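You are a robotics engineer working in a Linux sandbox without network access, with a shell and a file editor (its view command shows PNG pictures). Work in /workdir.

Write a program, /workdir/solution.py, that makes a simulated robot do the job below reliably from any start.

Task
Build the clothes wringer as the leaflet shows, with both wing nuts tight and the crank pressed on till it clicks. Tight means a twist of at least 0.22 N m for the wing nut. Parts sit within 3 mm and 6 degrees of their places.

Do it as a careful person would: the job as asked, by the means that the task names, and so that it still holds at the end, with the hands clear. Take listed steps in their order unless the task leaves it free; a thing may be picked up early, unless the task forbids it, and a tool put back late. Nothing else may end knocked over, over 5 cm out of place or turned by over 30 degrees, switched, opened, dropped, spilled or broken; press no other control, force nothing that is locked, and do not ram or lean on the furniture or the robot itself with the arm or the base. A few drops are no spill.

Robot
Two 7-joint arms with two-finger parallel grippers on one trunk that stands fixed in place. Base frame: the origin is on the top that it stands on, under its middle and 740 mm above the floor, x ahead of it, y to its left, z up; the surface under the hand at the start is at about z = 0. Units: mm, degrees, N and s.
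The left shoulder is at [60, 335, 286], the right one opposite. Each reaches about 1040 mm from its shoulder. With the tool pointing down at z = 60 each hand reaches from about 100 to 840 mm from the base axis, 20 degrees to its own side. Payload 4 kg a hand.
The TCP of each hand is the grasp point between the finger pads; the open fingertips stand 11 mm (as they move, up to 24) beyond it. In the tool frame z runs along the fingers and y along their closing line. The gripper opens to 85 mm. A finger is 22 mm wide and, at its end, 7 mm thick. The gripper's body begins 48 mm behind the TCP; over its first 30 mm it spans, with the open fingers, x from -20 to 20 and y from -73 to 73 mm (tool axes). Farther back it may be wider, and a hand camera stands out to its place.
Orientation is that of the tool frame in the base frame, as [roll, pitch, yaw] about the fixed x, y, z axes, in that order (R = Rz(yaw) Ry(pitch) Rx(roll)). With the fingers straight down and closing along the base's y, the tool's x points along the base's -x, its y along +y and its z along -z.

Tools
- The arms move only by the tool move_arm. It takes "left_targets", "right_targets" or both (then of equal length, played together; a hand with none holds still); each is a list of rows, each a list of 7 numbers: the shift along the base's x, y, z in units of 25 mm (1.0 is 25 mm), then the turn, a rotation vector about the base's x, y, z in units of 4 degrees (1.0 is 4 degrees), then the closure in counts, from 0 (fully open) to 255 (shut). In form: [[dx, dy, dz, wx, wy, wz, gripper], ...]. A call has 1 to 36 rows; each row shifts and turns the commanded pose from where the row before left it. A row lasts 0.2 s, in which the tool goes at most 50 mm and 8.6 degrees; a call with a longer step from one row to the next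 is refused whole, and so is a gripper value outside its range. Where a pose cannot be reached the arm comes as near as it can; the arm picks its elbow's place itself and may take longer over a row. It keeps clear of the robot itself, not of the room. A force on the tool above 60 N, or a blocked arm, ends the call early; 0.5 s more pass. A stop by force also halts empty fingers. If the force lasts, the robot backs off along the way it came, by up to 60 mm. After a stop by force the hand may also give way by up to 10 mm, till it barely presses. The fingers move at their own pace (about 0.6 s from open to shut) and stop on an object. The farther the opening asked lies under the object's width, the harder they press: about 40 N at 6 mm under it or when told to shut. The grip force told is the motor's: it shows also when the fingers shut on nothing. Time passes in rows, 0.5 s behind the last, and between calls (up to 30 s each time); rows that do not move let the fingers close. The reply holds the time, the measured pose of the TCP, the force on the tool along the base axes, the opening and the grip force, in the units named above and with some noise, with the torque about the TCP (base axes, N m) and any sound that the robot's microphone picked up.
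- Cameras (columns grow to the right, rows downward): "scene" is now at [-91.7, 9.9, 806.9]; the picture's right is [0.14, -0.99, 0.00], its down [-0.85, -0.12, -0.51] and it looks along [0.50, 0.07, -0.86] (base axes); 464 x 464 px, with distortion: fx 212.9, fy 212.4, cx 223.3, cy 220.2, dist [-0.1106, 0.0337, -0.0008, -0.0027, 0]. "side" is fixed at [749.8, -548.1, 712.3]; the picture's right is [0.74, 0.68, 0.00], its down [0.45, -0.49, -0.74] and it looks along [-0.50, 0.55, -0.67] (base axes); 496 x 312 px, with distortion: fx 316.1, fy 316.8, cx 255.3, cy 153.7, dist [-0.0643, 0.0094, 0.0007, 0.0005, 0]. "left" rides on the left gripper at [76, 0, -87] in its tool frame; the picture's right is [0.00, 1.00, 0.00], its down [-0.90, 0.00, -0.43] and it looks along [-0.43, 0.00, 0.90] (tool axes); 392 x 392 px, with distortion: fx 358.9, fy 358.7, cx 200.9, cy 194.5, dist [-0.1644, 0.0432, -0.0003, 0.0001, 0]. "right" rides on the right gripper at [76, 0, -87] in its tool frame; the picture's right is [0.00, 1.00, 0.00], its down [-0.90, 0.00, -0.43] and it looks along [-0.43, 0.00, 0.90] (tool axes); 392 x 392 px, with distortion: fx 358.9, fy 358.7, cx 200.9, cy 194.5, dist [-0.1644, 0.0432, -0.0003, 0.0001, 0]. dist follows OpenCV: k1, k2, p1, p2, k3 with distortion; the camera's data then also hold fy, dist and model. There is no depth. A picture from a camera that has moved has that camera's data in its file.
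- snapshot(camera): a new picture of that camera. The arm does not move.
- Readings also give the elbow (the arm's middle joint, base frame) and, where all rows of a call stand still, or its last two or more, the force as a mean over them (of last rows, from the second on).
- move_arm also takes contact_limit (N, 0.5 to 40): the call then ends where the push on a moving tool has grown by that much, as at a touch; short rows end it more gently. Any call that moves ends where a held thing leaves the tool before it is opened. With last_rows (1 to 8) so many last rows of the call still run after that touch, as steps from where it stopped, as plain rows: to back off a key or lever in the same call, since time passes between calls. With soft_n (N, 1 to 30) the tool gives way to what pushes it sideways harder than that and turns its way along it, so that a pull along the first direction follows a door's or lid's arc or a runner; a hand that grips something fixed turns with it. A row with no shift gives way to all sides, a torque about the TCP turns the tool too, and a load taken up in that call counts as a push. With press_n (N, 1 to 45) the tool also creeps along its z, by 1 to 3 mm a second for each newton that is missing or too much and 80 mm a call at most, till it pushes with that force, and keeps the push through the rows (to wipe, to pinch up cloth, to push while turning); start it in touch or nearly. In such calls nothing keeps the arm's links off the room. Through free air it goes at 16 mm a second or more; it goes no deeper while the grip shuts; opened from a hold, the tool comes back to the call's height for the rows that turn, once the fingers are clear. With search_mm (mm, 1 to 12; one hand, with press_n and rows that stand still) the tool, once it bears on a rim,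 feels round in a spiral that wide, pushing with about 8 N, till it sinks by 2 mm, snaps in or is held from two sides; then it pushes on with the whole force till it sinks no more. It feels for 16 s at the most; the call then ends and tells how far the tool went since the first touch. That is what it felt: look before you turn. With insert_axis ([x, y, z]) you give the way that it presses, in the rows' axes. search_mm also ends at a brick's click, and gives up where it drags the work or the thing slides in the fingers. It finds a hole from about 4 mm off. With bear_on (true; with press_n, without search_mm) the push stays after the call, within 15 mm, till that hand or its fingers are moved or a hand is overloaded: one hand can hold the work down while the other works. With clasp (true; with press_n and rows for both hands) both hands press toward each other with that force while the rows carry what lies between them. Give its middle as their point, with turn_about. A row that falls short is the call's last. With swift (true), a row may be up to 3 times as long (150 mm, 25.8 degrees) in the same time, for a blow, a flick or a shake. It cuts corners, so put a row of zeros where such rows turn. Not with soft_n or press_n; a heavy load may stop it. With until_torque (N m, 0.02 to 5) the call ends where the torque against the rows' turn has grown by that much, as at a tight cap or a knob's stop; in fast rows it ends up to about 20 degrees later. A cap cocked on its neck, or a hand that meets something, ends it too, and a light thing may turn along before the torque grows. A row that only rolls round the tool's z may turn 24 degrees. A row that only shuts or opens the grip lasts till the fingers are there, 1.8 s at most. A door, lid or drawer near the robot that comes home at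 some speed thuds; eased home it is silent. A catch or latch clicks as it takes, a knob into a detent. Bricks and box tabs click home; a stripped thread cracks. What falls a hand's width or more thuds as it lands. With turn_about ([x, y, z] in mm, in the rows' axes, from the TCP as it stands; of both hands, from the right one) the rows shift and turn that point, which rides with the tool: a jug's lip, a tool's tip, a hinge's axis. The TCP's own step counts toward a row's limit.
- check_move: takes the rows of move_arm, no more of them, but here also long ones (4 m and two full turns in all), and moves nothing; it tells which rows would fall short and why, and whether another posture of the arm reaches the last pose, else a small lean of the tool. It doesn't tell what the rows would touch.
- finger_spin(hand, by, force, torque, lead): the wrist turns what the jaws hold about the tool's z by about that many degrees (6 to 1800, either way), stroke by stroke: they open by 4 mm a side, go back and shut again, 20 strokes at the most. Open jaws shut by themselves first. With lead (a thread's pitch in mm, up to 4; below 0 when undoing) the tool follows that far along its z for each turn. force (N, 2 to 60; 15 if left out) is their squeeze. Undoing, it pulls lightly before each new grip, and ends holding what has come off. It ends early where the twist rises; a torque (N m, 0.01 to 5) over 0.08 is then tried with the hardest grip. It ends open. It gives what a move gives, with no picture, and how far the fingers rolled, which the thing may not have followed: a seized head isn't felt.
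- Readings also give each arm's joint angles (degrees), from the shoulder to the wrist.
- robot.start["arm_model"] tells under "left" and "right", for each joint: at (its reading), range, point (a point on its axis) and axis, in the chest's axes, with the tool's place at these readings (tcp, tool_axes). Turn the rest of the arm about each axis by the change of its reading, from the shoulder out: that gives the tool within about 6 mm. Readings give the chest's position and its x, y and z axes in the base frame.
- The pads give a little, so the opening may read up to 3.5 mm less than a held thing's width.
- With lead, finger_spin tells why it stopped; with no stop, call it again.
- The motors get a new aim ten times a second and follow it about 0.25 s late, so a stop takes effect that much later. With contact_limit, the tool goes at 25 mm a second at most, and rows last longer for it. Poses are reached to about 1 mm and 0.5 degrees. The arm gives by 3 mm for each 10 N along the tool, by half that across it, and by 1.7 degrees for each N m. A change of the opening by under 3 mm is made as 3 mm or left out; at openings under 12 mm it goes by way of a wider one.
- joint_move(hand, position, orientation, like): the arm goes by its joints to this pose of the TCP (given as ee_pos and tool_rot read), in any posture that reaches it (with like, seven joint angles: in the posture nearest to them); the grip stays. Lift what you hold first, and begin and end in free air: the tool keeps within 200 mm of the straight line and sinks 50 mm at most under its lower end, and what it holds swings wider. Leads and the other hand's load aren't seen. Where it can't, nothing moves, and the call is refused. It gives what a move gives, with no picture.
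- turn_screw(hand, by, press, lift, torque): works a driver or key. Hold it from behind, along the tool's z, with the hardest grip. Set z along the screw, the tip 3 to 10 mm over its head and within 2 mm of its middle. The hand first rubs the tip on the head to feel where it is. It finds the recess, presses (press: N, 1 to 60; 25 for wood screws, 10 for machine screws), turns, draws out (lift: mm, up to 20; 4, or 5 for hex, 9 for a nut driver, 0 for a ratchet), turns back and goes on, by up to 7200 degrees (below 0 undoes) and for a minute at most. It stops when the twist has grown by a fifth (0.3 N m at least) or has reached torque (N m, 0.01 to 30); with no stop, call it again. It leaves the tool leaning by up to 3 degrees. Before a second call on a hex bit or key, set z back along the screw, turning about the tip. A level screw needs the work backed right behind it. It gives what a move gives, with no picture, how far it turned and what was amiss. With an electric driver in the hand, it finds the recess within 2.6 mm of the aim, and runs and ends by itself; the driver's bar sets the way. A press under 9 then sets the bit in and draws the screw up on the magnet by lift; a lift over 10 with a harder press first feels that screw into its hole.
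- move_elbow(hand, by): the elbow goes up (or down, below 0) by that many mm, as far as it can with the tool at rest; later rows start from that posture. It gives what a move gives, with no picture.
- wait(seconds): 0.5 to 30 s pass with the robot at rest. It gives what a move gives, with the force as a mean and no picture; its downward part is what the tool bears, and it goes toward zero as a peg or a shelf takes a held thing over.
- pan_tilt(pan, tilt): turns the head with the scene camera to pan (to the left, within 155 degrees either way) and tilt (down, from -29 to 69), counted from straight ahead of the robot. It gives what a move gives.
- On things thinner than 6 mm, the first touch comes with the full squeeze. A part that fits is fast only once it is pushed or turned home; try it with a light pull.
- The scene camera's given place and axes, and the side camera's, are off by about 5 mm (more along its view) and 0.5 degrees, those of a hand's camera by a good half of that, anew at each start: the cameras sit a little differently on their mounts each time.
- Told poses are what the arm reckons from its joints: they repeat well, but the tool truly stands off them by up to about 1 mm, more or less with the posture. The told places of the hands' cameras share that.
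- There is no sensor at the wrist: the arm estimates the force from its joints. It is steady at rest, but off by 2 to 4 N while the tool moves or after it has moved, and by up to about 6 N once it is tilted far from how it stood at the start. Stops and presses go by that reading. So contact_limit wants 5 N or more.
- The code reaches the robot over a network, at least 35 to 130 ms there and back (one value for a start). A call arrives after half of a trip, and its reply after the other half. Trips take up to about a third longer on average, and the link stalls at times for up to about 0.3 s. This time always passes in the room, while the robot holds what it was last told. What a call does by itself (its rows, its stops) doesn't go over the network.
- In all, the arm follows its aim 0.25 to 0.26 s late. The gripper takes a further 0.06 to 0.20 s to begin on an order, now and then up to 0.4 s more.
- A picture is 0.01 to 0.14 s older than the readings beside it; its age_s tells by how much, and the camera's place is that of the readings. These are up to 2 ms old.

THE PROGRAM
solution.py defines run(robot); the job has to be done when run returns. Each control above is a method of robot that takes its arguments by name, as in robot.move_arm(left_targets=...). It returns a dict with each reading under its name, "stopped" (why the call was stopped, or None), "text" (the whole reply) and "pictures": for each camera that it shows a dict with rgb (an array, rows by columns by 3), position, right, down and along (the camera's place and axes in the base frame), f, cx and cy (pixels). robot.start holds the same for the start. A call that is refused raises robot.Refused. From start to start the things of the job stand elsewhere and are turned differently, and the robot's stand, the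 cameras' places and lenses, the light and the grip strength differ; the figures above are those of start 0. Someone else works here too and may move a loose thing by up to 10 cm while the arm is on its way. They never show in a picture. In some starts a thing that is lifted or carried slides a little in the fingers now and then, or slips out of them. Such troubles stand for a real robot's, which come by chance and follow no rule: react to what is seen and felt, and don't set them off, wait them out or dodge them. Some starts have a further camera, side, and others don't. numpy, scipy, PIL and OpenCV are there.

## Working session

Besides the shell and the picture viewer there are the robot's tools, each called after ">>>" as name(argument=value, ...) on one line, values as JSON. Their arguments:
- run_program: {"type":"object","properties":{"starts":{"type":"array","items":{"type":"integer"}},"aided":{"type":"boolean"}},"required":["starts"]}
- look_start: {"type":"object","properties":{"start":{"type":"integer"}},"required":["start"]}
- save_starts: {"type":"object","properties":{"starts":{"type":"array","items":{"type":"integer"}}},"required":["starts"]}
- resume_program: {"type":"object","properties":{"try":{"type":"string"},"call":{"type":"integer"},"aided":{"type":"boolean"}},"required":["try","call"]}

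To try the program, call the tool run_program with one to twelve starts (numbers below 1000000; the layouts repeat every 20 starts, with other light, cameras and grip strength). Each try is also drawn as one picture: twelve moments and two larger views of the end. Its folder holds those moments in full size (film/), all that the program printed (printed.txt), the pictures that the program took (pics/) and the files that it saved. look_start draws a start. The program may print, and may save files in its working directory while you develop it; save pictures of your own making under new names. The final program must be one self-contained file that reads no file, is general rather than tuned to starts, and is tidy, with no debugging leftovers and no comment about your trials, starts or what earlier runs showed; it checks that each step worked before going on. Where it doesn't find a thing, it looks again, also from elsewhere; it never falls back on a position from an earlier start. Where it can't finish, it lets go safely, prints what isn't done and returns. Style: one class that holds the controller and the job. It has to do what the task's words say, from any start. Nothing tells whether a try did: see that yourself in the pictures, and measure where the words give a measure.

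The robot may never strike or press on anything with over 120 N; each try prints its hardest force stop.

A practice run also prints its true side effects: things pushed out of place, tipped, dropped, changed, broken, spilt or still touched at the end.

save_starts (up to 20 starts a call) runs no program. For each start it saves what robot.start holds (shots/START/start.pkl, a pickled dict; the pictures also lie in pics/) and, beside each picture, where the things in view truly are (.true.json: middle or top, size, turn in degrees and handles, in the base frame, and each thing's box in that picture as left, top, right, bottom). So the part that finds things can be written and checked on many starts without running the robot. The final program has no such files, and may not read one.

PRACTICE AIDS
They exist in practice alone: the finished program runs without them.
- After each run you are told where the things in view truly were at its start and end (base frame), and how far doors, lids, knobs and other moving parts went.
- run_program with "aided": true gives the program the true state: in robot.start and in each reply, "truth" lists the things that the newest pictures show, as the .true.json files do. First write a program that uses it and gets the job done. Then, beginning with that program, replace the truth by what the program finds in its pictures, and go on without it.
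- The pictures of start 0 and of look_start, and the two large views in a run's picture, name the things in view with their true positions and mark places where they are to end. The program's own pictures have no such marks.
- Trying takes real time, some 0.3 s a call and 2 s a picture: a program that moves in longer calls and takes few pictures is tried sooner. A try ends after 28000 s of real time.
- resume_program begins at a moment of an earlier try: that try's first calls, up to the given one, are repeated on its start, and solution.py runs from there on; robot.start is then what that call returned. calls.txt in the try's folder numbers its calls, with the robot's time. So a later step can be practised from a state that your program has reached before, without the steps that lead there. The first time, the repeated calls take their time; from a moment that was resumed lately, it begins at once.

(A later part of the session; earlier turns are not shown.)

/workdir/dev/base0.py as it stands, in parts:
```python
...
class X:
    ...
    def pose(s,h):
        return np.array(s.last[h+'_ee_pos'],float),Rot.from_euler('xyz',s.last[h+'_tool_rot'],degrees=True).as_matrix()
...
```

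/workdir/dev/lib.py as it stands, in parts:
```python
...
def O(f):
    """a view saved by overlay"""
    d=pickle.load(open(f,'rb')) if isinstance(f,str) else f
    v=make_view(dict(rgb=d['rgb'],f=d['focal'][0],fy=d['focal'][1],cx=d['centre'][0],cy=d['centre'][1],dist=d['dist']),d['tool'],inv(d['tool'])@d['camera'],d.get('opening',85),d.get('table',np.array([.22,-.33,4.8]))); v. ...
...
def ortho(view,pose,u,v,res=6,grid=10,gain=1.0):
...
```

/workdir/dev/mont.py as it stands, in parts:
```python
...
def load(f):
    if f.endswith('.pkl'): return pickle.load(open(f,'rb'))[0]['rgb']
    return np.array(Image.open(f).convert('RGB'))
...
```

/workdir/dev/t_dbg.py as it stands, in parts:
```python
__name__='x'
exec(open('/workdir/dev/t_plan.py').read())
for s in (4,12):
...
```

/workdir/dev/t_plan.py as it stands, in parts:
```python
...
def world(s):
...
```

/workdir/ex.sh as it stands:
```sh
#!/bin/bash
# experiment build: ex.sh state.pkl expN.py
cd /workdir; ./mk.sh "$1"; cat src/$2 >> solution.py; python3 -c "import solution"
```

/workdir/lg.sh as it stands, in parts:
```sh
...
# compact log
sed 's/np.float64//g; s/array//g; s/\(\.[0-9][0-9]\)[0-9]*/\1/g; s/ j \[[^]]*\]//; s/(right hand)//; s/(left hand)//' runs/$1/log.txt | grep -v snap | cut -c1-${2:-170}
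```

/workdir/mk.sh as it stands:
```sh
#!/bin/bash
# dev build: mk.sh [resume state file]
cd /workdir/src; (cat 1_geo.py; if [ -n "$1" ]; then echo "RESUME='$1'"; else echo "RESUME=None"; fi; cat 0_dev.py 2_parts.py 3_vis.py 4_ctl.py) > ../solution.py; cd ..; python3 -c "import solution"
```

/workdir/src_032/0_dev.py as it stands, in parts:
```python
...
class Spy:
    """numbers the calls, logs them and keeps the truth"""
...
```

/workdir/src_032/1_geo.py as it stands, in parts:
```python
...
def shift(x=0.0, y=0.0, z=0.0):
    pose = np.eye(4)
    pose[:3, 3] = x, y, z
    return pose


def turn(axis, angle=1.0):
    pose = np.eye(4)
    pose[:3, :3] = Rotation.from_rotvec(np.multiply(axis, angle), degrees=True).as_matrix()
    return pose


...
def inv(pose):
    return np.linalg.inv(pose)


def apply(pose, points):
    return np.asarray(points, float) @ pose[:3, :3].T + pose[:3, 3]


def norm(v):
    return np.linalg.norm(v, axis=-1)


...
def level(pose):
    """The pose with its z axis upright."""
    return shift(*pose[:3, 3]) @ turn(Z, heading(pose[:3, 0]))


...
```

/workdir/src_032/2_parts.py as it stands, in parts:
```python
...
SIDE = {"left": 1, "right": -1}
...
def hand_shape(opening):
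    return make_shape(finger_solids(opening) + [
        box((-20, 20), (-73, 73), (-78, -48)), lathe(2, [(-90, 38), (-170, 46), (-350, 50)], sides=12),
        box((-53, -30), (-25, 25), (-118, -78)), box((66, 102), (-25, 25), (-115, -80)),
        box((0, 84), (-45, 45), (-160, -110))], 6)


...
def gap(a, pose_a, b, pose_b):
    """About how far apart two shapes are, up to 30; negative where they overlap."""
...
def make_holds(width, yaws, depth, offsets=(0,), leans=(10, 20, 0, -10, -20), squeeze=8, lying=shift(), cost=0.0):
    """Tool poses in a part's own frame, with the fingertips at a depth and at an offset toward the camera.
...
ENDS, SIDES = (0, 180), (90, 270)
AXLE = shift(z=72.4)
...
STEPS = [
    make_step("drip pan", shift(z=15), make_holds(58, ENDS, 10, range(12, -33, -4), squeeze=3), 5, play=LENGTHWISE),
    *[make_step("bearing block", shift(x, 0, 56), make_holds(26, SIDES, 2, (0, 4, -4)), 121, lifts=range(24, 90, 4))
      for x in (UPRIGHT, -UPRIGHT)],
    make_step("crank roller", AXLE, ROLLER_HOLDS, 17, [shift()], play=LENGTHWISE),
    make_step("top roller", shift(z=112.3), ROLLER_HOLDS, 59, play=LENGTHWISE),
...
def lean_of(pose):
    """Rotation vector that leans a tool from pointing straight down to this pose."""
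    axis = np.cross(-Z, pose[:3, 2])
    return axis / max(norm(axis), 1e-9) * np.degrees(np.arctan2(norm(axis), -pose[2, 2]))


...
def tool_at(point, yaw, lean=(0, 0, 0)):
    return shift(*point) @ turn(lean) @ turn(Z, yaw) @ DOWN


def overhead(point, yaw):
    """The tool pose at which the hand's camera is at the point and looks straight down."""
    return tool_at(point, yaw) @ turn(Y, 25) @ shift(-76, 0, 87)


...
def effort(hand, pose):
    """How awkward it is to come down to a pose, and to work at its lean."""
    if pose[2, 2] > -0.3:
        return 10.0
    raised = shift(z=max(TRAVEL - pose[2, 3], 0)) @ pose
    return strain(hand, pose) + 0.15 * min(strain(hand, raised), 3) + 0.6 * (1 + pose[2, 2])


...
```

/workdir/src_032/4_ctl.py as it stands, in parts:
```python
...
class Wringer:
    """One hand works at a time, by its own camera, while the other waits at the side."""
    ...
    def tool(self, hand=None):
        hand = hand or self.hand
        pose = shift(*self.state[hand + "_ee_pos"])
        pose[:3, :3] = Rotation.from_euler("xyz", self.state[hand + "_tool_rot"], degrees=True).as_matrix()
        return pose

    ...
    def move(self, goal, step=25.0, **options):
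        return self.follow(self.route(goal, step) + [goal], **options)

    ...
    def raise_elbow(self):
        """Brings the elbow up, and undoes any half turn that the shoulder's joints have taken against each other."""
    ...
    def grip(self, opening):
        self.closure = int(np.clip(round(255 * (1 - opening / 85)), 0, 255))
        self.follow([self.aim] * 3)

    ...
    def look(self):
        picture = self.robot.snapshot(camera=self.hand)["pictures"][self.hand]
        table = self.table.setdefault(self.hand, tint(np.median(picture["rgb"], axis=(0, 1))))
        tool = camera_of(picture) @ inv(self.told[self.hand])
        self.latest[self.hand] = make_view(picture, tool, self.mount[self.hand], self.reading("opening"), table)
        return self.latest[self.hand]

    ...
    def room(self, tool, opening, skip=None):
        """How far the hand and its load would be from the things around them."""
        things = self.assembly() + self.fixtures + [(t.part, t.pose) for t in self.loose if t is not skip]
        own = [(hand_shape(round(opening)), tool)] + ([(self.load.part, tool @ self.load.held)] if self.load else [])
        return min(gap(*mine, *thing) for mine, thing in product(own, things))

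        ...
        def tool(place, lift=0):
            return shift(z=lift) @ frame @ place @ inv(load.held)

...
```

View /workdir/pics/a.png

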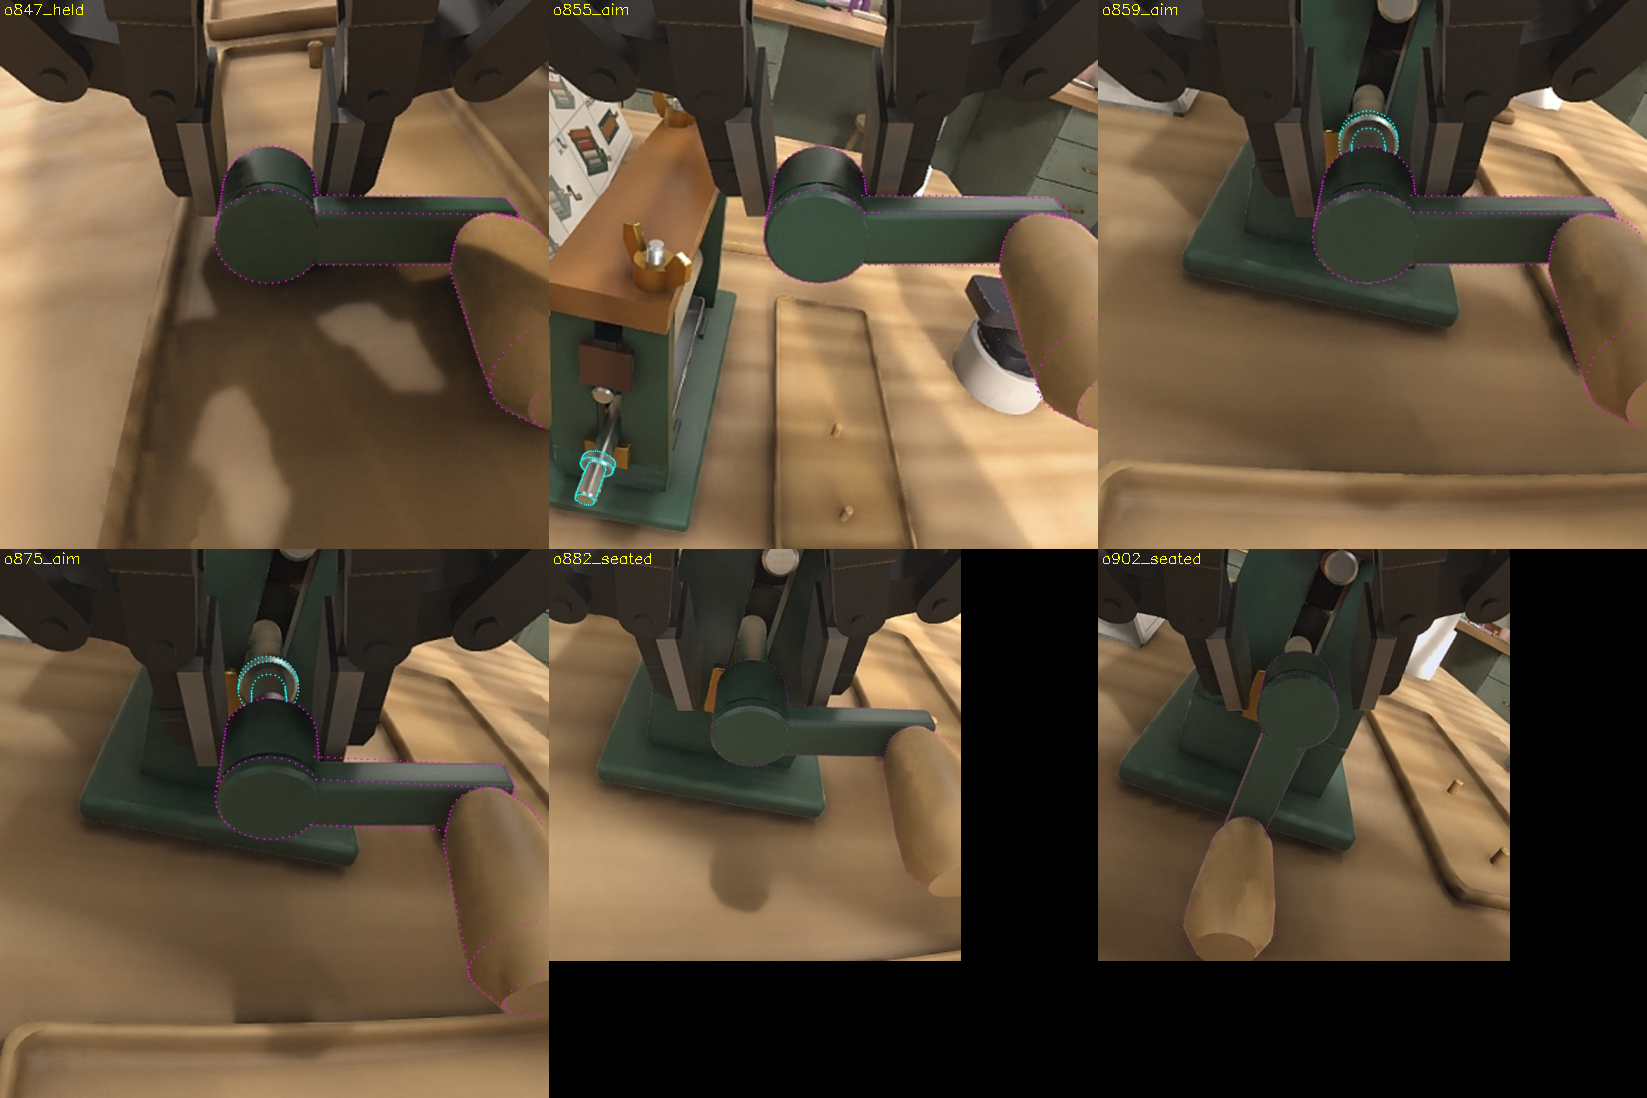

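```bash
cd /workdir; cat dev/t_plan.py; cat dev/lib.py; cat src/exp3.py | head -60; grep -h "KEEP crank [0-9]" runs/032_start*/log.txt; ls shots
```

```text
import sys,glob,json,time
src=open('/workdir/solution.py').read(); exec(src)
OUT=[]
def log(*a): OUT.append(a)
def world(s):
    T={}
    for f in glob.glob(f'/workdir/shots/{s}/**/*.true.json',recursive=True):
        d=json.load(open(f)); d=d if isinstance(d,list) else d.get('things',d)
        for t in d: T[t['name'],tuple(t['centre'])]=t
    w=Wringer.__new__(Wringer); w.hand='left'; w.load=None; w.built=[]; w.loose=[]; w.shunned=[]; w.fixtures=list(ROBOT); w.berths={}; w.laid=[]
    for t in T.values():
        n=t['name'].replace('wringer ','')
        if n=='frame': w.frames={h:true_pose(t) for h in SIDE}
        elif n=='leaflet': w.fixtures.append((LEAFLET,shift(t['centre'][0]-96,t['centre'][1])))
        elif n in PARTS: w.loose.append(make_thing(n,true_pose(t))); w.berths[n]=shift(*true_pose(t)[:2,3],4)@turn(Z,heading(true_pose(t)[:3,0]))
    return w
def chain(w,st,thing):
    """plans till it can be fitted"""
    out=[]; w.laid=[]
    for k in range(4):
        p=w.plan_step(st,[thing])
        if p: out.append(f"{p.hand[0]}{p.cost:.1f}"); w.hand=p.hand; break
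        p=w.plan_laying_out(thing)
        if not p: out.append('NONE'); break
        P=w.frames['left']@p.place
        out.append(f"[{p.hand[0]}{p.cost:.1f} w{p.hold.width} {norm(lean_of(thing.pose@p.hold.tool)):.0f}>{norm(lean_of(P@p.hold.tool)):.0f} up{P[2,2]:.1f}]")
        w.loose=[t for t in w.loose if t is not thing]; w.laid.append(shift(*-p.place[:3,3])@p.place)
        if P[2,2]>0.4 and st.name!='crank': P=level(P); P=shift(z=(182 if st.part is NUT else 4)-apply(P,st.part.corners)[:,2].min())@P
        thing=make_thing(st.name,righted(st.name,P)); w.loose.append(thing)
    w.loose=[t for t in w.loose if t is not thing]
    return ''.join(out)
if __name__=='__main__':
  mode=sys.argv[1]
  for s in map(int,sys.argv[2:]):
    w=world(s); rng=np.random.default_rng(s)
    t0=time.time(); w.choose_crank_end(); line=[]
    for st in STEPS:
        thing=[t for t in w.loose if t.name==st.name][0]
        if st.part is NUT and abs(thing.pose[2,2])<.7: thing.pose=thing.pose@turn(Z,18)
        if mode=='odd':
            w.forget(thing); F=w.frames['left']
            for _ in range(200):
                k=rng.integers(len(st.part.rests)); u=rng.random()
                P=shift(*(u*thing.pose[:2,3]+(1-u)*F[:2,3]+rng.normal(0,50,2)))@turn(Z,rng.uniform(0,360))@st.part.rests[k].pose
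                P=shift(z=11.5 if gap(st.part,P,*w.assembly()[0])<0 else 0)@P
                if all(gap(st.part,P,*o)>-0.5 for o in w.assembly()+w.fixtures+[(t.part,t.pose) for t in w.loose]) and abs(apply(inv(F),P[:3,3])[1])>30: break
            thing=make_thing(st.name,P); w.loose.append(thing); tag=f"{k}@{apply(inv(F),P[:3,3])[:2].round().astype(int)}"
        else: tag=''
        line.append(f"{st.name[:5]}{tag} "+chain(w,st,thing)); w.built.append((st.part,st.seat))
    print(s,' | '.join(line),f'{time.time()-t0:.0f}s',flush=True)
import sys,pickle,json,glob,os,time
sys.path.insert(0,'/workdir/dev')
from mont import mont
import re
_src=''.join(open(f'/workdir/src/{f}').read() for f in ('1_geo.py','0_dev.py','2_parts.py','3_vis.py'))
exec(_src)
def log(*a): print(*a)
SETS=['/workdir/runs/006_start3','/workdir/runs/006_start16']+[f'/workdir/runs/007_start{s}' for s in (12,25,49,77,104,131)]
NOMINAL=np.eye(4); NOMINAL[:3,:3]=np.array([[0,1,0],[-np.cos(np.radians(25.5)),0,-np.sin(np.radians(25.5))],[-np.sin(np.radians(25.5)),0,np.cos(np.radians(25.5))]]).T; NOMINAL[:3,3]=[76,0,-87]
CAL=pickle.load(open('/workdir/dev/cal.pkl','rb'))
TABLE={D+h[:4]:tint(np.median(np.vstack([pickle.load(open(f'{D}/{h}_s{i}.pkl','rb'))[0]['rgb'].reshape(-1,3) for i in (0,1)]),0)) for D in SETS for h in SIDE}
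def V(f,cal=None):
    p,o=pickle.load(open(f,'rb'))[:2]
    tool=camera_of(p)@inv(NOMINAL)
    v=make_view(p,tool,NOMINAL if cal is None else NOMINAL@nudge(cal[3:9]),85,TABLE.get(f.rsplit('/',1)[0]+f.rsplit('/',1)[1][:4],np.array([.22,-.33,4.8]))); v.name=f; v.truth=o.get('truth'); return v
def L(D,h,n,cal=True): return V(f'{D}/{h}_{n}.pkl' if os.path.exists(f'{D}/{h}_{n}.pkl') else f'{D}/{n}.pkl',CAL[D,h] if cal else None)
def O(f):
    """a view saved by overlay"""
    d=pickle.load(open(f,'rb')) if isinstance(f,str) else f
    v=make_view(dict(rgb=d['rgb'],f=d['focal'][0],fy=d['focal'][1],cx=d['centre'][0],cy=d['centre'][1],dist=d['dist']),d['tool'],inv(d['tool'])@d['camera'],d.get('opening',85),d.get('table',np.array([.22,-.33,4.8]))); v.poses=d['poses']; v.name=f; return v
def truth(d,name=None): return [t for t in json.load(open(d+'/truth.json')) if name in (None,t['name'])]
def draw(view,items,scale=3,crop=None,raw=False,gain=1.0):
    im=cv2.resize((view.rgb*gain).clip(0,255).astype(np.uint8),None,fx=scale,fy=scale,interpolation=cv2.INTER_CUBIC)
    allp=[]
    for it in items:
        _,px,nn=seen_edges(view,*it)
        allp.append(px)
        if not raw:
            for q in px: cv2.circle(im,tuple(int(round(x)) for x in (q+0.5)*scale-0.5),1,(0,255,255),-1)
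    if crop:
        c=(np.vstack(allp).min(0)+np.vstack(allp).max(0))/2*scale if sum(map(len,allp)) else np.array(im.shape[1::-1])/2
        im=cv2.getRectSubPix(im,(crop,crop),tuple(np.round(c)))
    return im[::-1,::-1].copy()
def ortho(view,pose,u,v,res=6,grid=10,gain=1.0):
    U,W=np.meshgrid(np.arange(u[0],u[1],1/res),np.arange(v[1],v[0],-1/res))
    im=sample(view.rgb,project(view,apply(pose,np.stack([U,W,0*U],-1)))); im=(im*gain).clip(0,255).astype(np.uint8)
    for a in range(int(np.ceil(u[0]/grid))*grid,int(u[1]),grid):
        x=int(round((a-u[0])*res)); im[::6,x]=(0,255,255); cv2.putText(im,str(a),(x+2,12),0,0.4,(255,255,255),1)
    for b in range(int(np.ceil(v[0]/grid))*grid+grid*(v[0]%grid==0),int(v[1]),grid):
        y=int(round((v[1]-b)*res)); im[y,::6]=(0,255,255); cv2.putText(im,str(b),(0,y-2),0,0.4,(255,255,255),1)
    return im

    def plan(self, part, holds, places, turns):
        options = []
        for hand, hold in product(SIDE, holds):
            takes = [(strain(hand, part.pose @ t @ hold.tool), t) for t in turns]
            puts = [(strain(hand, self.frame @ p @ hold.tool), p) for p in places]
            for (a, t), (b, p) in product(takes, puts):
                if a + b < 3:
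                    options.append((a + b + abs(hold.lean) / 100, hand, hold, t, p))
        best = None
        for cost, hand, hold, t, p in sorted(options, key=lambda o: o[0]):
            if best and cost > best[0]: break
            take = self.clearance(part.pose @ t @ hold.tool, hold.width + 12, part)
            for drop in (range(0, 90, 4) if part.name == 'bearing block' else [0]):
                put = self.clearance(shift(z=drop) @ self.frame @ p @ hold.tool, hold.width + 2)
                if put > 2.5: break
            cost += drop / 60 + np.exp(-take / 2) * 3 + np.exp(-put / 2) * 3
            if not best or cost < best[0]: best = (cost, hand, hold, t, p, drop, take, put)
        log('plan', part.name, best[0], best[1], best[2].tip, best[2].lean, 'yaws', yaw_of(part.pose @ best[3] @ best[2].tool), yaw_of(self.frame @ best[4] @ best[2].tool), best[5:])
        return best[1:6]

    def pick(self, hand, name, pose, hold):
        shape = SHAPES[name]
        self.grip(hand, 85)
        self.travel(hand, shift(z=70) @ pose @ hold.tool)
        view = self.look(hand)
        pose = self.refine(view, shape, pose, [4, 4, 1, 0.5, 0.5, 5])
        overlay(view, [(shape, pose)], f'o{self.robot.n:03d}_pick')
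        goal = pose @ hold.tool
        self.grip(hand, hold.width + 12)
        self.move(hand, shift(z=35) @ goal)
        self.move(hand, goal, 4, contact_limit=8)
        held = inv(self.tool(hand)) @ pose
        self.grip(hand, hold.width - (3 if name == 'drip pan' else 8))
        self.rise(hand, 100, 10)
        view = self.look(hand)
        held = self.in_hand(view, shape, held)
        overlay(view, [(shape, view.tool @ held)], f'o{self.robot.n:03d}_held')
        return held

    def put(self, hand, name, held, hold, place, hover, depth):
        shape = SHAPES[name]
        goal = lambda z: shift(z=z) @ self.frame @ place @ inv(held)
        self.travel(hand, goal(hover))
        view = self.look(hand)
        held = self.in_hand(view, shape, held)
        self.refine_frame(view, [(shape, view.tool @ held)])
        overlay(view, [(shape, view.tool @ held)] + self.assembly(), f'o{self.robot.n:03d}_hover')
        self.move(hand, goal(hover - 1)); self.move(hand, goal(hover - 2))
        self.move(hand, goal(depth + 12), 3, contact_limit=8) and self.move(hand, goal(depth), 1, contact_limit=6)
        log('rest at', six_of(inv(self.frame @ place) @ self.tool(hand) @ held))
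        view = self.look(hand)
        overlay(view, [(shape, view.tool @ self.in_hand(view, shape, held))] + self.assembly(), f'o{self.robot.n:03d}_down')
        self.grip(hand, hold.width + 10)
        self.rise(hand, 240, 15)
        self.grip(hand, 85)
        view = self.look(hand)
        pose = self.refine(view, shape, self.frame @ place, [2, 2, 3, 2, 2, 2], self.assembly())
        overlay(view, [(shape, pose)] + self.assembly(), f'o{self.robot.n:03d}_done')
        log('seen at', six_of(inv(self.frame @ place) @ pose))
==== KEEP crank 788
==== KEEP crank 763
==== KEEP crank 823
==== KEEP crank 805
==== KEEP crank 1069
==== KEEP crank 756
==== KEEP crank 902
==== KEEP crank 1032
==== KEEP crank 824
==== KEEP crank 823
==== KEEP crank 818
==== KEEP crank 819
0
1
10
11
12
13
14
15
16
17
18
19
2
3
4
5
6
7
8
9
```

```bash
cd /workdir; ./mk.sh; cat > dev/t_b.py <<'E'
import sys; sys.argv=sys.argv[:1]; __name__='x'
exec(open('/workdir/dev/t_plan.py').read())
for s in range(20):
    w=world(s); thing=[t for t in w.loose if t.name=='crank'][0]
    thing.pose=level(thing.pose)@turn(X,90); thing.pose[2,3]=16.5
    side=90 if (thing.pose@turn(X,90))[2,2]>0 else -90
    holds=make_holds(8,SIDES,-6,leans=[0],lying=shift(20.45,0,-23.5)@turn(X,side))
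    w.built=[(st.part,st.seat) for st in STEPS[:-1]]; w.loose=[thing]
    res=[]
    for end,hand,(h,hold) in product((0,180),SIDE,enumerate(holds)):
        F=w.frames[hand]@turn(Z,end); tk=thing.pose@hold.tool
        e1=effort(hand,tk); r1=w.room(tk,19,thing)
        best=[]
        for roll in range(-180,180,5):
            T=F@AXLE@shift(128.2)@turn(X,roll)@hold.tool
            e2=effort(hand,T)
            if e1+e2<3.3:
                r=w.room(T,14,thing)
                if r>4: best.append((round(e1+e2,2),roll,round(norm(lean_of(T))),round(r)))
        if best and r1>3:
            cam='hub' if apply(hold.tool,[76,0,0])[2]>0 else 'hdl'
            res.append((min(best)[0],f"e{end} {hand[0]} {cam} {min(best)} t{e1:.1f}"))
    print(s,np.round(w.frames['left'][:2,3]),' | '.join(r[1] for r in sorted(res)).replace('np.float64','').replace('(','').replace(')',''))
E
OMP_NUM_THREADS=1 python3 dev/t_b.py
```

```text
0 [385. 101.] e0 l hdl 0.19, 50, 40, 5 t0.0 | e0 l hub 0.21, 50, 40, 5 t0.0 | e180 l hdl 0.21, 50, 40, 5 t0.0 | e180 r hub 0.44, 50, 40, 5 t0.0 | e180 l hub 0.54, 50, 40, 5 t0.0 | e180 r hdl 0.65, 50, 40, 5 t0.0
1 [327. 132.] e0 l hub 0.96, 160, 70, 4 t0.1 | e0 l hdl 1.28, 160, 70, 4 t0.1
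2 [393.  77.] e180 r hdl 0.48, 50, 40, 5 t0.0 | e180 r hub 0.49, 50, 40, 5 t0.0 | e0 l hdl 0.73, 160, 70, 4 t0.0 | e0 l hub 0.76, 160, 70, 4 t0.1 | e180 l hub 1.49, 160, 70, 4 t0.1 | e180 l hdl 1.7, 160, 70, 4 t0.0
3 [343.  42.] e180 r hdl 0.85, 50, 40, 5 t0.0 | e180 r hub 0.87, 50, 40, 5 t0.0 | e180 l hub 2.23, 160, 70, 4 t0.0 | e180 l hdl 2.52, 160, 70, 4 t0.0
4 [343. -82.] e180 r hdl 0.62, 50, 40, 5 t0.3 | e180 r hub 0.66, 50, 40, 5 t0.3 | e180 l hub 0.67, 50, 40, 5 t0.0 | e180 l hdl 0.68, 50, 40, 5 t0.0
5 [349. 118.] e180 l hub 1.65, 160, 70, 4 t0.1 | e180 l hdl 2.0, 160, 70, 4 t0.0
6 [327.  52.] e180 l hub 1.16, 160, 70, 4 t0.0 | e180 l hdl 1.39, 160, 70, 4 t0.0
7 [371.  28.] e180 r hdl 0.58, 50, 40, 5 t0.0 | e180 r hub 0.61, 50, 40, 5 t0.1 | e180 l hub 1.69, 160, 70, 4 t0.0 | e180 l hdl 1.91, 160, 70, 4 t0.0
8 [331.  -4.] e180 l hub 1.05, 160, 70, 4 t0.0 | e180 l hdl 1.26, 160, 70, 4 t0.0
9 [319. -60.] e180 l hub 0.87, 160, 70, 4 t0.0 | e180 l hdl 1.02, 160, 70, 4 t0.0
10 [324.  -6.] e180 l hub 1.37, 160, 70, 4 t0.0 | e180 l hdl 1.58, 160, 70, 4 t0.0
11 [336. -50.] e180 l hub 1.43, 25, 65, 11 t0.0 | e180 r hdl 1.49, 50, 40, 5 t0.2 | e180 r hub 1.53, 50, 40, 5 t0.3 | e180 l hdl 1.99, 160, 70, 4 t0.0
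12 [424. 120.] e180 l hdl 0.18, 50, 40, 5 t0.0 | e180 l hub 0.2, 50, 40, 5 t0.0 | e0 r hub 0.22, 50, 40, 5 t0.0 | e0 r hdl 0.23, 50, 40, 5 t0.0 | e0 l hdl 0.27, 50, 40, 5 t0.0 | e0 l hub 0.71, 50, 40, 5 t0.0
13 [397. 105.] e180 r hdl 0.8, 50, 40, 5 t0.0 | e180 r hub 0.83, 50, 40, 5 t0.0
14 [396.  21.] e180 r hdl 0.26, 50, 40, 5 t0.0 | e180 r hub 0.3, 50, 40, 5 t0.1
15 [389.   1.] e0 r hdl 0.3, 50, 40, 5 t0.0 | e0 r hub 0.33, 50, 40, 5 t0.1 | e0 l hub 2.26, 160, 70, 4 t0.0 | e0 l hdl 2.45, 160, 70, 4 t0.0 | e180 l hdl 3.08, 160, 70, 4 t0.0 | e180 l hub 3.1, 160, 70, 4 t0.0
16 [361. -64.] e180 r hdl 0.36, 50, 40, 5 t0.1 | e180 r hub 0.41, 50, 40, 5 t0.2 | e0 r hub 0.69, 50, 40, 5 t0.2 | e180 l hub 1.04, 20, 70, 12 t0.0
17 [368. -40.] e180 r hdl 0.5, 50, 40, 5 t0.1 | e180 r hub 0.54, 50, 40, 5 t0.2 | e180 l hdl 0.65, 50, 40, 5 t0.0 | e180 l hub 0.66, 50, 40, 5 t0.0
18 [378.  22.] e180 r hdl 0.4, 50, 40, 5 t0.0 | e180 r hub 0.43, 50, 40, 5 t0.1 | e180 l hub 2.11, 160, 70, 4 t0.0 | e180 l hdl 2.33, 160, 70, 4 t0.0
19 [388. -16.] e180 r hdl 0.23, 50, 40, 5 t0.0 | e180 r hub 0.28, 50, 40, 5 t0.1 | e0 r hub 0.5, 50, 40, 5 t0.1
```

```bash
cd /workdir; cat > dev/t_b.py <<'E'
import sys; R=float(sys.argv[1]); sys.argv=sys.argv[:1]; __name__='x'
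exec(open('/workdir/dev/t_plan.py').read())
for s in range(20):
    w=world(s); thing=[t for t in w.loose if t.name=='crank'][0]
    thing.pose=level(thing.pose)@turn(X,90); thing.pose[2,3]=16.5
    side=90 if (thing.pose@turn(X,90))[2,2]>0 else -90
    holds=make_holds(8,SIDES,-6,leans=[0],lying=shift(20.45,0,-23.5)@turn(X,side))
    w.built=[(st.part,st.seat) for st in STEPS[:-1]]; w.loose=[thing]
    res=[]
    for end,hand,(h,hold) in product((0,180),SIDE,enumerate(holds)):
        F=w.frames[hand]@turn(Z,end); tk=thing.pose@hold.tool
        e1=effort(hand,tk)
        T=F@AXLE@shift(128.2)@turn(X,90-R)@hold.tool
        e2=effort(hand,T); r=min(gap(hand_shape(14),T,*f) for f in w.fixtures)
        cam='hub' if apply(hold.tool,[76,0,0])[2]>0 else 'hdl'
        if e1+e2<3 and cam=='hub': res.append((e1+e2,f"{'L' if F[1,0]>0.5 else 'R' if F[1,0]<-.5 else 'F' if F[0,0]>0 else 'N'} {hand[0]} {e1:.1f}+{e2:.2f} room{r:.0f}"))
    print(s,np.round(w.frames['left'][:2,3]),np.round(w.fixtures[-1][1][:2,3]),' | '.join(r[1] for r in sorted(res)))
E
OMP_NUM_THREADS=1 python3 dev/t_b.py 30
```

```text
0 [385. 101.] [ 439. -220.] F l 0.0+0.10 room30 | N r 0.0+0.14 room30 | N l 0.0+0.39 room30
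1 [327. 132.] [ 442. -166.] R l 0.1+0.28 room21 | R r 0.0+0.51 room21
2 [393.  77.] [ 494. -223.] L r 0.0+0.16 room30 | R r 0.0+0.81 room7 | R l 0.1+0.94 room7
3 [343.  42.] [ 439. -220.] L r 0.0+0.22 room30 | R r 0.0+0.27 room30 | R l 0.0+0.72 room30
4 [343. -82.] [ 449. -289.] L l 0.0+0.27 room30 | L r 0.3+0.11 room30 | R r 0.3+0.39 room30
5 [349. 118.] [ 449. -155.] R r 0.0+0.31 room30 | R l 0.1+0.42 room30 | L r 0.0+2.41 room30
6 [327.  52.] [ 442. -219.] R r 0.0+0.36 room30 | R l 0.0+0.46 room30 | L r 0.0+0.58 room30
7 [371.  28.] [ 489. -270.] L r 0.1+0.15 room30 | R r 0.1+0.46 room30 | R l 0.0+1.06 room30
8 [331.  -4.] [ 441. -287.] L r 0.1+0.40 room30 | R r 0.1+0.43 room24 | R l 0.0+0.96 room24
9 [319. -60.] [ 445. -304.] L l 0.0+0.30 room8 | R r 0.3+0.50 room30 | L r 0.3+0.60 room8 | R l 0.0+1.20 room30
10 [324.  -6.] [ 439. -320.] L r 0.4+0.31 room30 | R r 0.4+0.35 room30 | R l 0.0+0.99 room30
11 [336. -50.] [ 442. -347.] L r 0.3+0.15 room30 | L l 0.0+0.49 room30 | R r 0.3+0.40 room30
12 [424. 120.] [ 493. -205.] N r 0.0+0.10 room30 | F l 0.0+0.09 room30 | N l 0.0+0.50 room30
13 [397. 105.] [ 490. -172.] R r 0.0+0.30 room30 | L r 0.0+0.47 room30 | R l 0.1+0.80 room30
14 [396.  21.] [ 496. -283.] L r 0.1+0.15 room30 | R r 0.1+0.38 room30 | R l 0.0+1.38 room30
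15 [389.   1.] [ 492. -284.] L r 0.1+0.11 room30 | R r 0.1+0.51 room24 | R l 0.0+1.41 room24
16 [361. -64.] [ 489. -320.] L r 0.2+0.11 room30 | L l 0.0+0.30 room30 | R r 0.2+0.40 room30
17 [368. -40.] [ 494. -307.] L r 0.2+0.11 room30 | L l 0.0+0.33 room30 | R r 0.2+0.48 room30
18 [378.  22.] [ 489. -270.] L r 0.1+0.14 room30 | R r 0.1+0.44 room30 | R l 0.0+1.16 room30
19 [388. -16.] [ 489. -270.] L r 0.1+0.14 room30 | R r 0.1+0.30 room30
```

```bash
cd /workdir; cat > src/exp9.py <<'E'

def run(robot):
    global _W
    robot = Spy(robot); w = _W = Wringer(robot)
    w.hand = 'right'; w.aim = w.tool(); w.move(tool_at([330, -300, 420], -90))
    for k, (yaw, opening) in enumerate([(180, 8), (180, 85), (90, 8), (90, 85)]):
        w.hand = 'left'; w.aim = w.tool(); w.grip(opening)
        if opening == 8:
            w.move(tool_at([400, 30, 300], yaw, [-45, 0, 0])); w.raise_elbow()
        left = w.tool()
        w.hand = 'right'; w.aim = w.tool(); w.closure = 0
        spot = apply(left, [0, 0, -60])
        w.move(shift(*spot) @ turn(X, 45) @ overhead(260 * Z, -90))
        v = w.look()
        _pk.dump(dict(rgb=v.rgb.astype(np.uint8), tool=v.tool, camera=v.camera, focal=v.focal, centre=v.centre, dist=v.dist, poses=[left], o=w.state['left_opening']), open(f'h{k}.pkl', 'wb'))
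        w.move(tool_at([330, -300, 420], -90))
E
./ex.sh "" exp9.py
```

```text
(no output)
```

>>> run_program(starts=[0], aided=true)

```text
start 0: the program ran to its end; ended at 47 s after 21 calls; force stops 0; side effects: none; picture: runs/033_start0/film.png
truly, at the start (base frame, mm): wringer frame middle [385.0, 101.0, 101.0], turned -4.0 degrees; drip pan middle [280.0, 293.0, 15.0], turned 0.0 degrees; bearing block middle [187.0, -205.0, 15.0], turned -90.0 degrees; pressure block middle [311.0, -205.0, 18.0], turned -90.0 degrees; bearing block middle [249.0, -205.0, 15.0], turned -90.0 degrees; pressure block middle [358.0, -180.0, 18.0], turned 85.0 degrees; crank roller middle [280.0, 441.0, 24.0], turned -90.0 degrees; top roller middle [265.0, 371.0, 24.0], turned -90.0 degrees; leaf spring middle [280.0, -269.0, 13.0], turned 0.0 degrees; top bar middle [280.0, -351.0, 12.0], turned 0.0 degrees; wing nut middle [177.0, 160.0, 16.0], turned 0.0 degrees; wing nut middle [177.0, 88.0, 16.0], turned 0.0 degrees; wringer crank middle [178.0, -9.0, 17.0], turned 0.0 degrees; wringer leaflet middle [535.0, -220.0, 133.0], turned -90.0 degrees; wringer tray middle [280.0, -285.0, 7.0], turned -90.0 degrees; roller tray middle [280.0, 365.0, 7.0], turned -90.0 degrees
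truly, at the end (base frame, mm): wringer frame middle [385.0, 101.0, 101.0], turned -4.0 degrees; drip pan middle [280.0, 293.0, 15.0], turned 0.0 degrees; bearing block middle [187.0, -205.0, 15.0], turned -90.0 degrees; pressure block middle [311.0, -205.0, 18.0], turned -90.0 degrees; bearing block middle [249.0, -205.0, 15.0], turned -90.0 degrees; pressure block middle [358.0, -180.0, 18.0], turned 85.0 degrees; crank roller middle [280.0, 441.0, 24.0], turned -90.0 degrees; top roller middle [265.0, 371.0, 24.0], turned -90.0 degrees; leaf spring middle [280.0, -269.0, 13.0], turned 0.0 degrees; top bar middle [280.0, -351.0, 12.0], turned 0.0 degrees; wing nut middle [177.0, 160.0, 16.0], turned 0.0 degrees; wing nut middle [177.0, 88.0, 16.0], turned 0.0 degrees; wringer crank middle [178.0, -9.0, 17.0], turned 0.0 degrees; wringer leaflet middle [535.0, -220.0, 133.0], turned -90.0 degrees; crank tray middle [177.0, 60.0, 8.0], turned -90.0 degrees; wringer tray middle [280.0, -285.0, 7.0], turned -90.0 degrees
```

```bash
cd /workdir; cat > dev/t7.py <<'E'
exec(open('/workdir/dev/lib.py').read())
ims=[]
for k in range(4):
    d=pickle.load(open(f'/workdir/runs/033_start0/h{k}.pkl','rb')); v=O(d); L_=d['poses'][0]
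    eye=apply(inv(L_),v.camera[:3,3]); print(k,d['o'],eye)
    if abs(eye[0])>abs(eye[1]):
        P=np.eye(4); P[:3,0]=Y; P[:3,1]=Z; P[:3,2]=X; P[0,3]=np.sign(eye[0])*10
    else:
        P=np.eye(4); P[:3,0]=X; P[:3,1]=Z; P[:3,2]=-Y; P[1,3]=np.sign(eye[1])*(55 if d['o']<20 else 62)
    ims.append(ortho(v,L_@P,(-100,100),(-170,30),res=4,grid=20,gain=2.0))
cv2.imwrite('/workdir/pics/a.png',np.vstack([np.hstack(ims[:2]),np.hstack(ims[2:])])[:,:,::-1])
E
python3 dev/t7.py
```

```text
0 8.1 [  1.73 259.64 -61.8 ]
1 85.3 [  1.85 260.36 -61.66]
2 8.8 [260.17  -2.06 -62.74]
3 84.8 [260.52  -2.05 -63.8 ]
```

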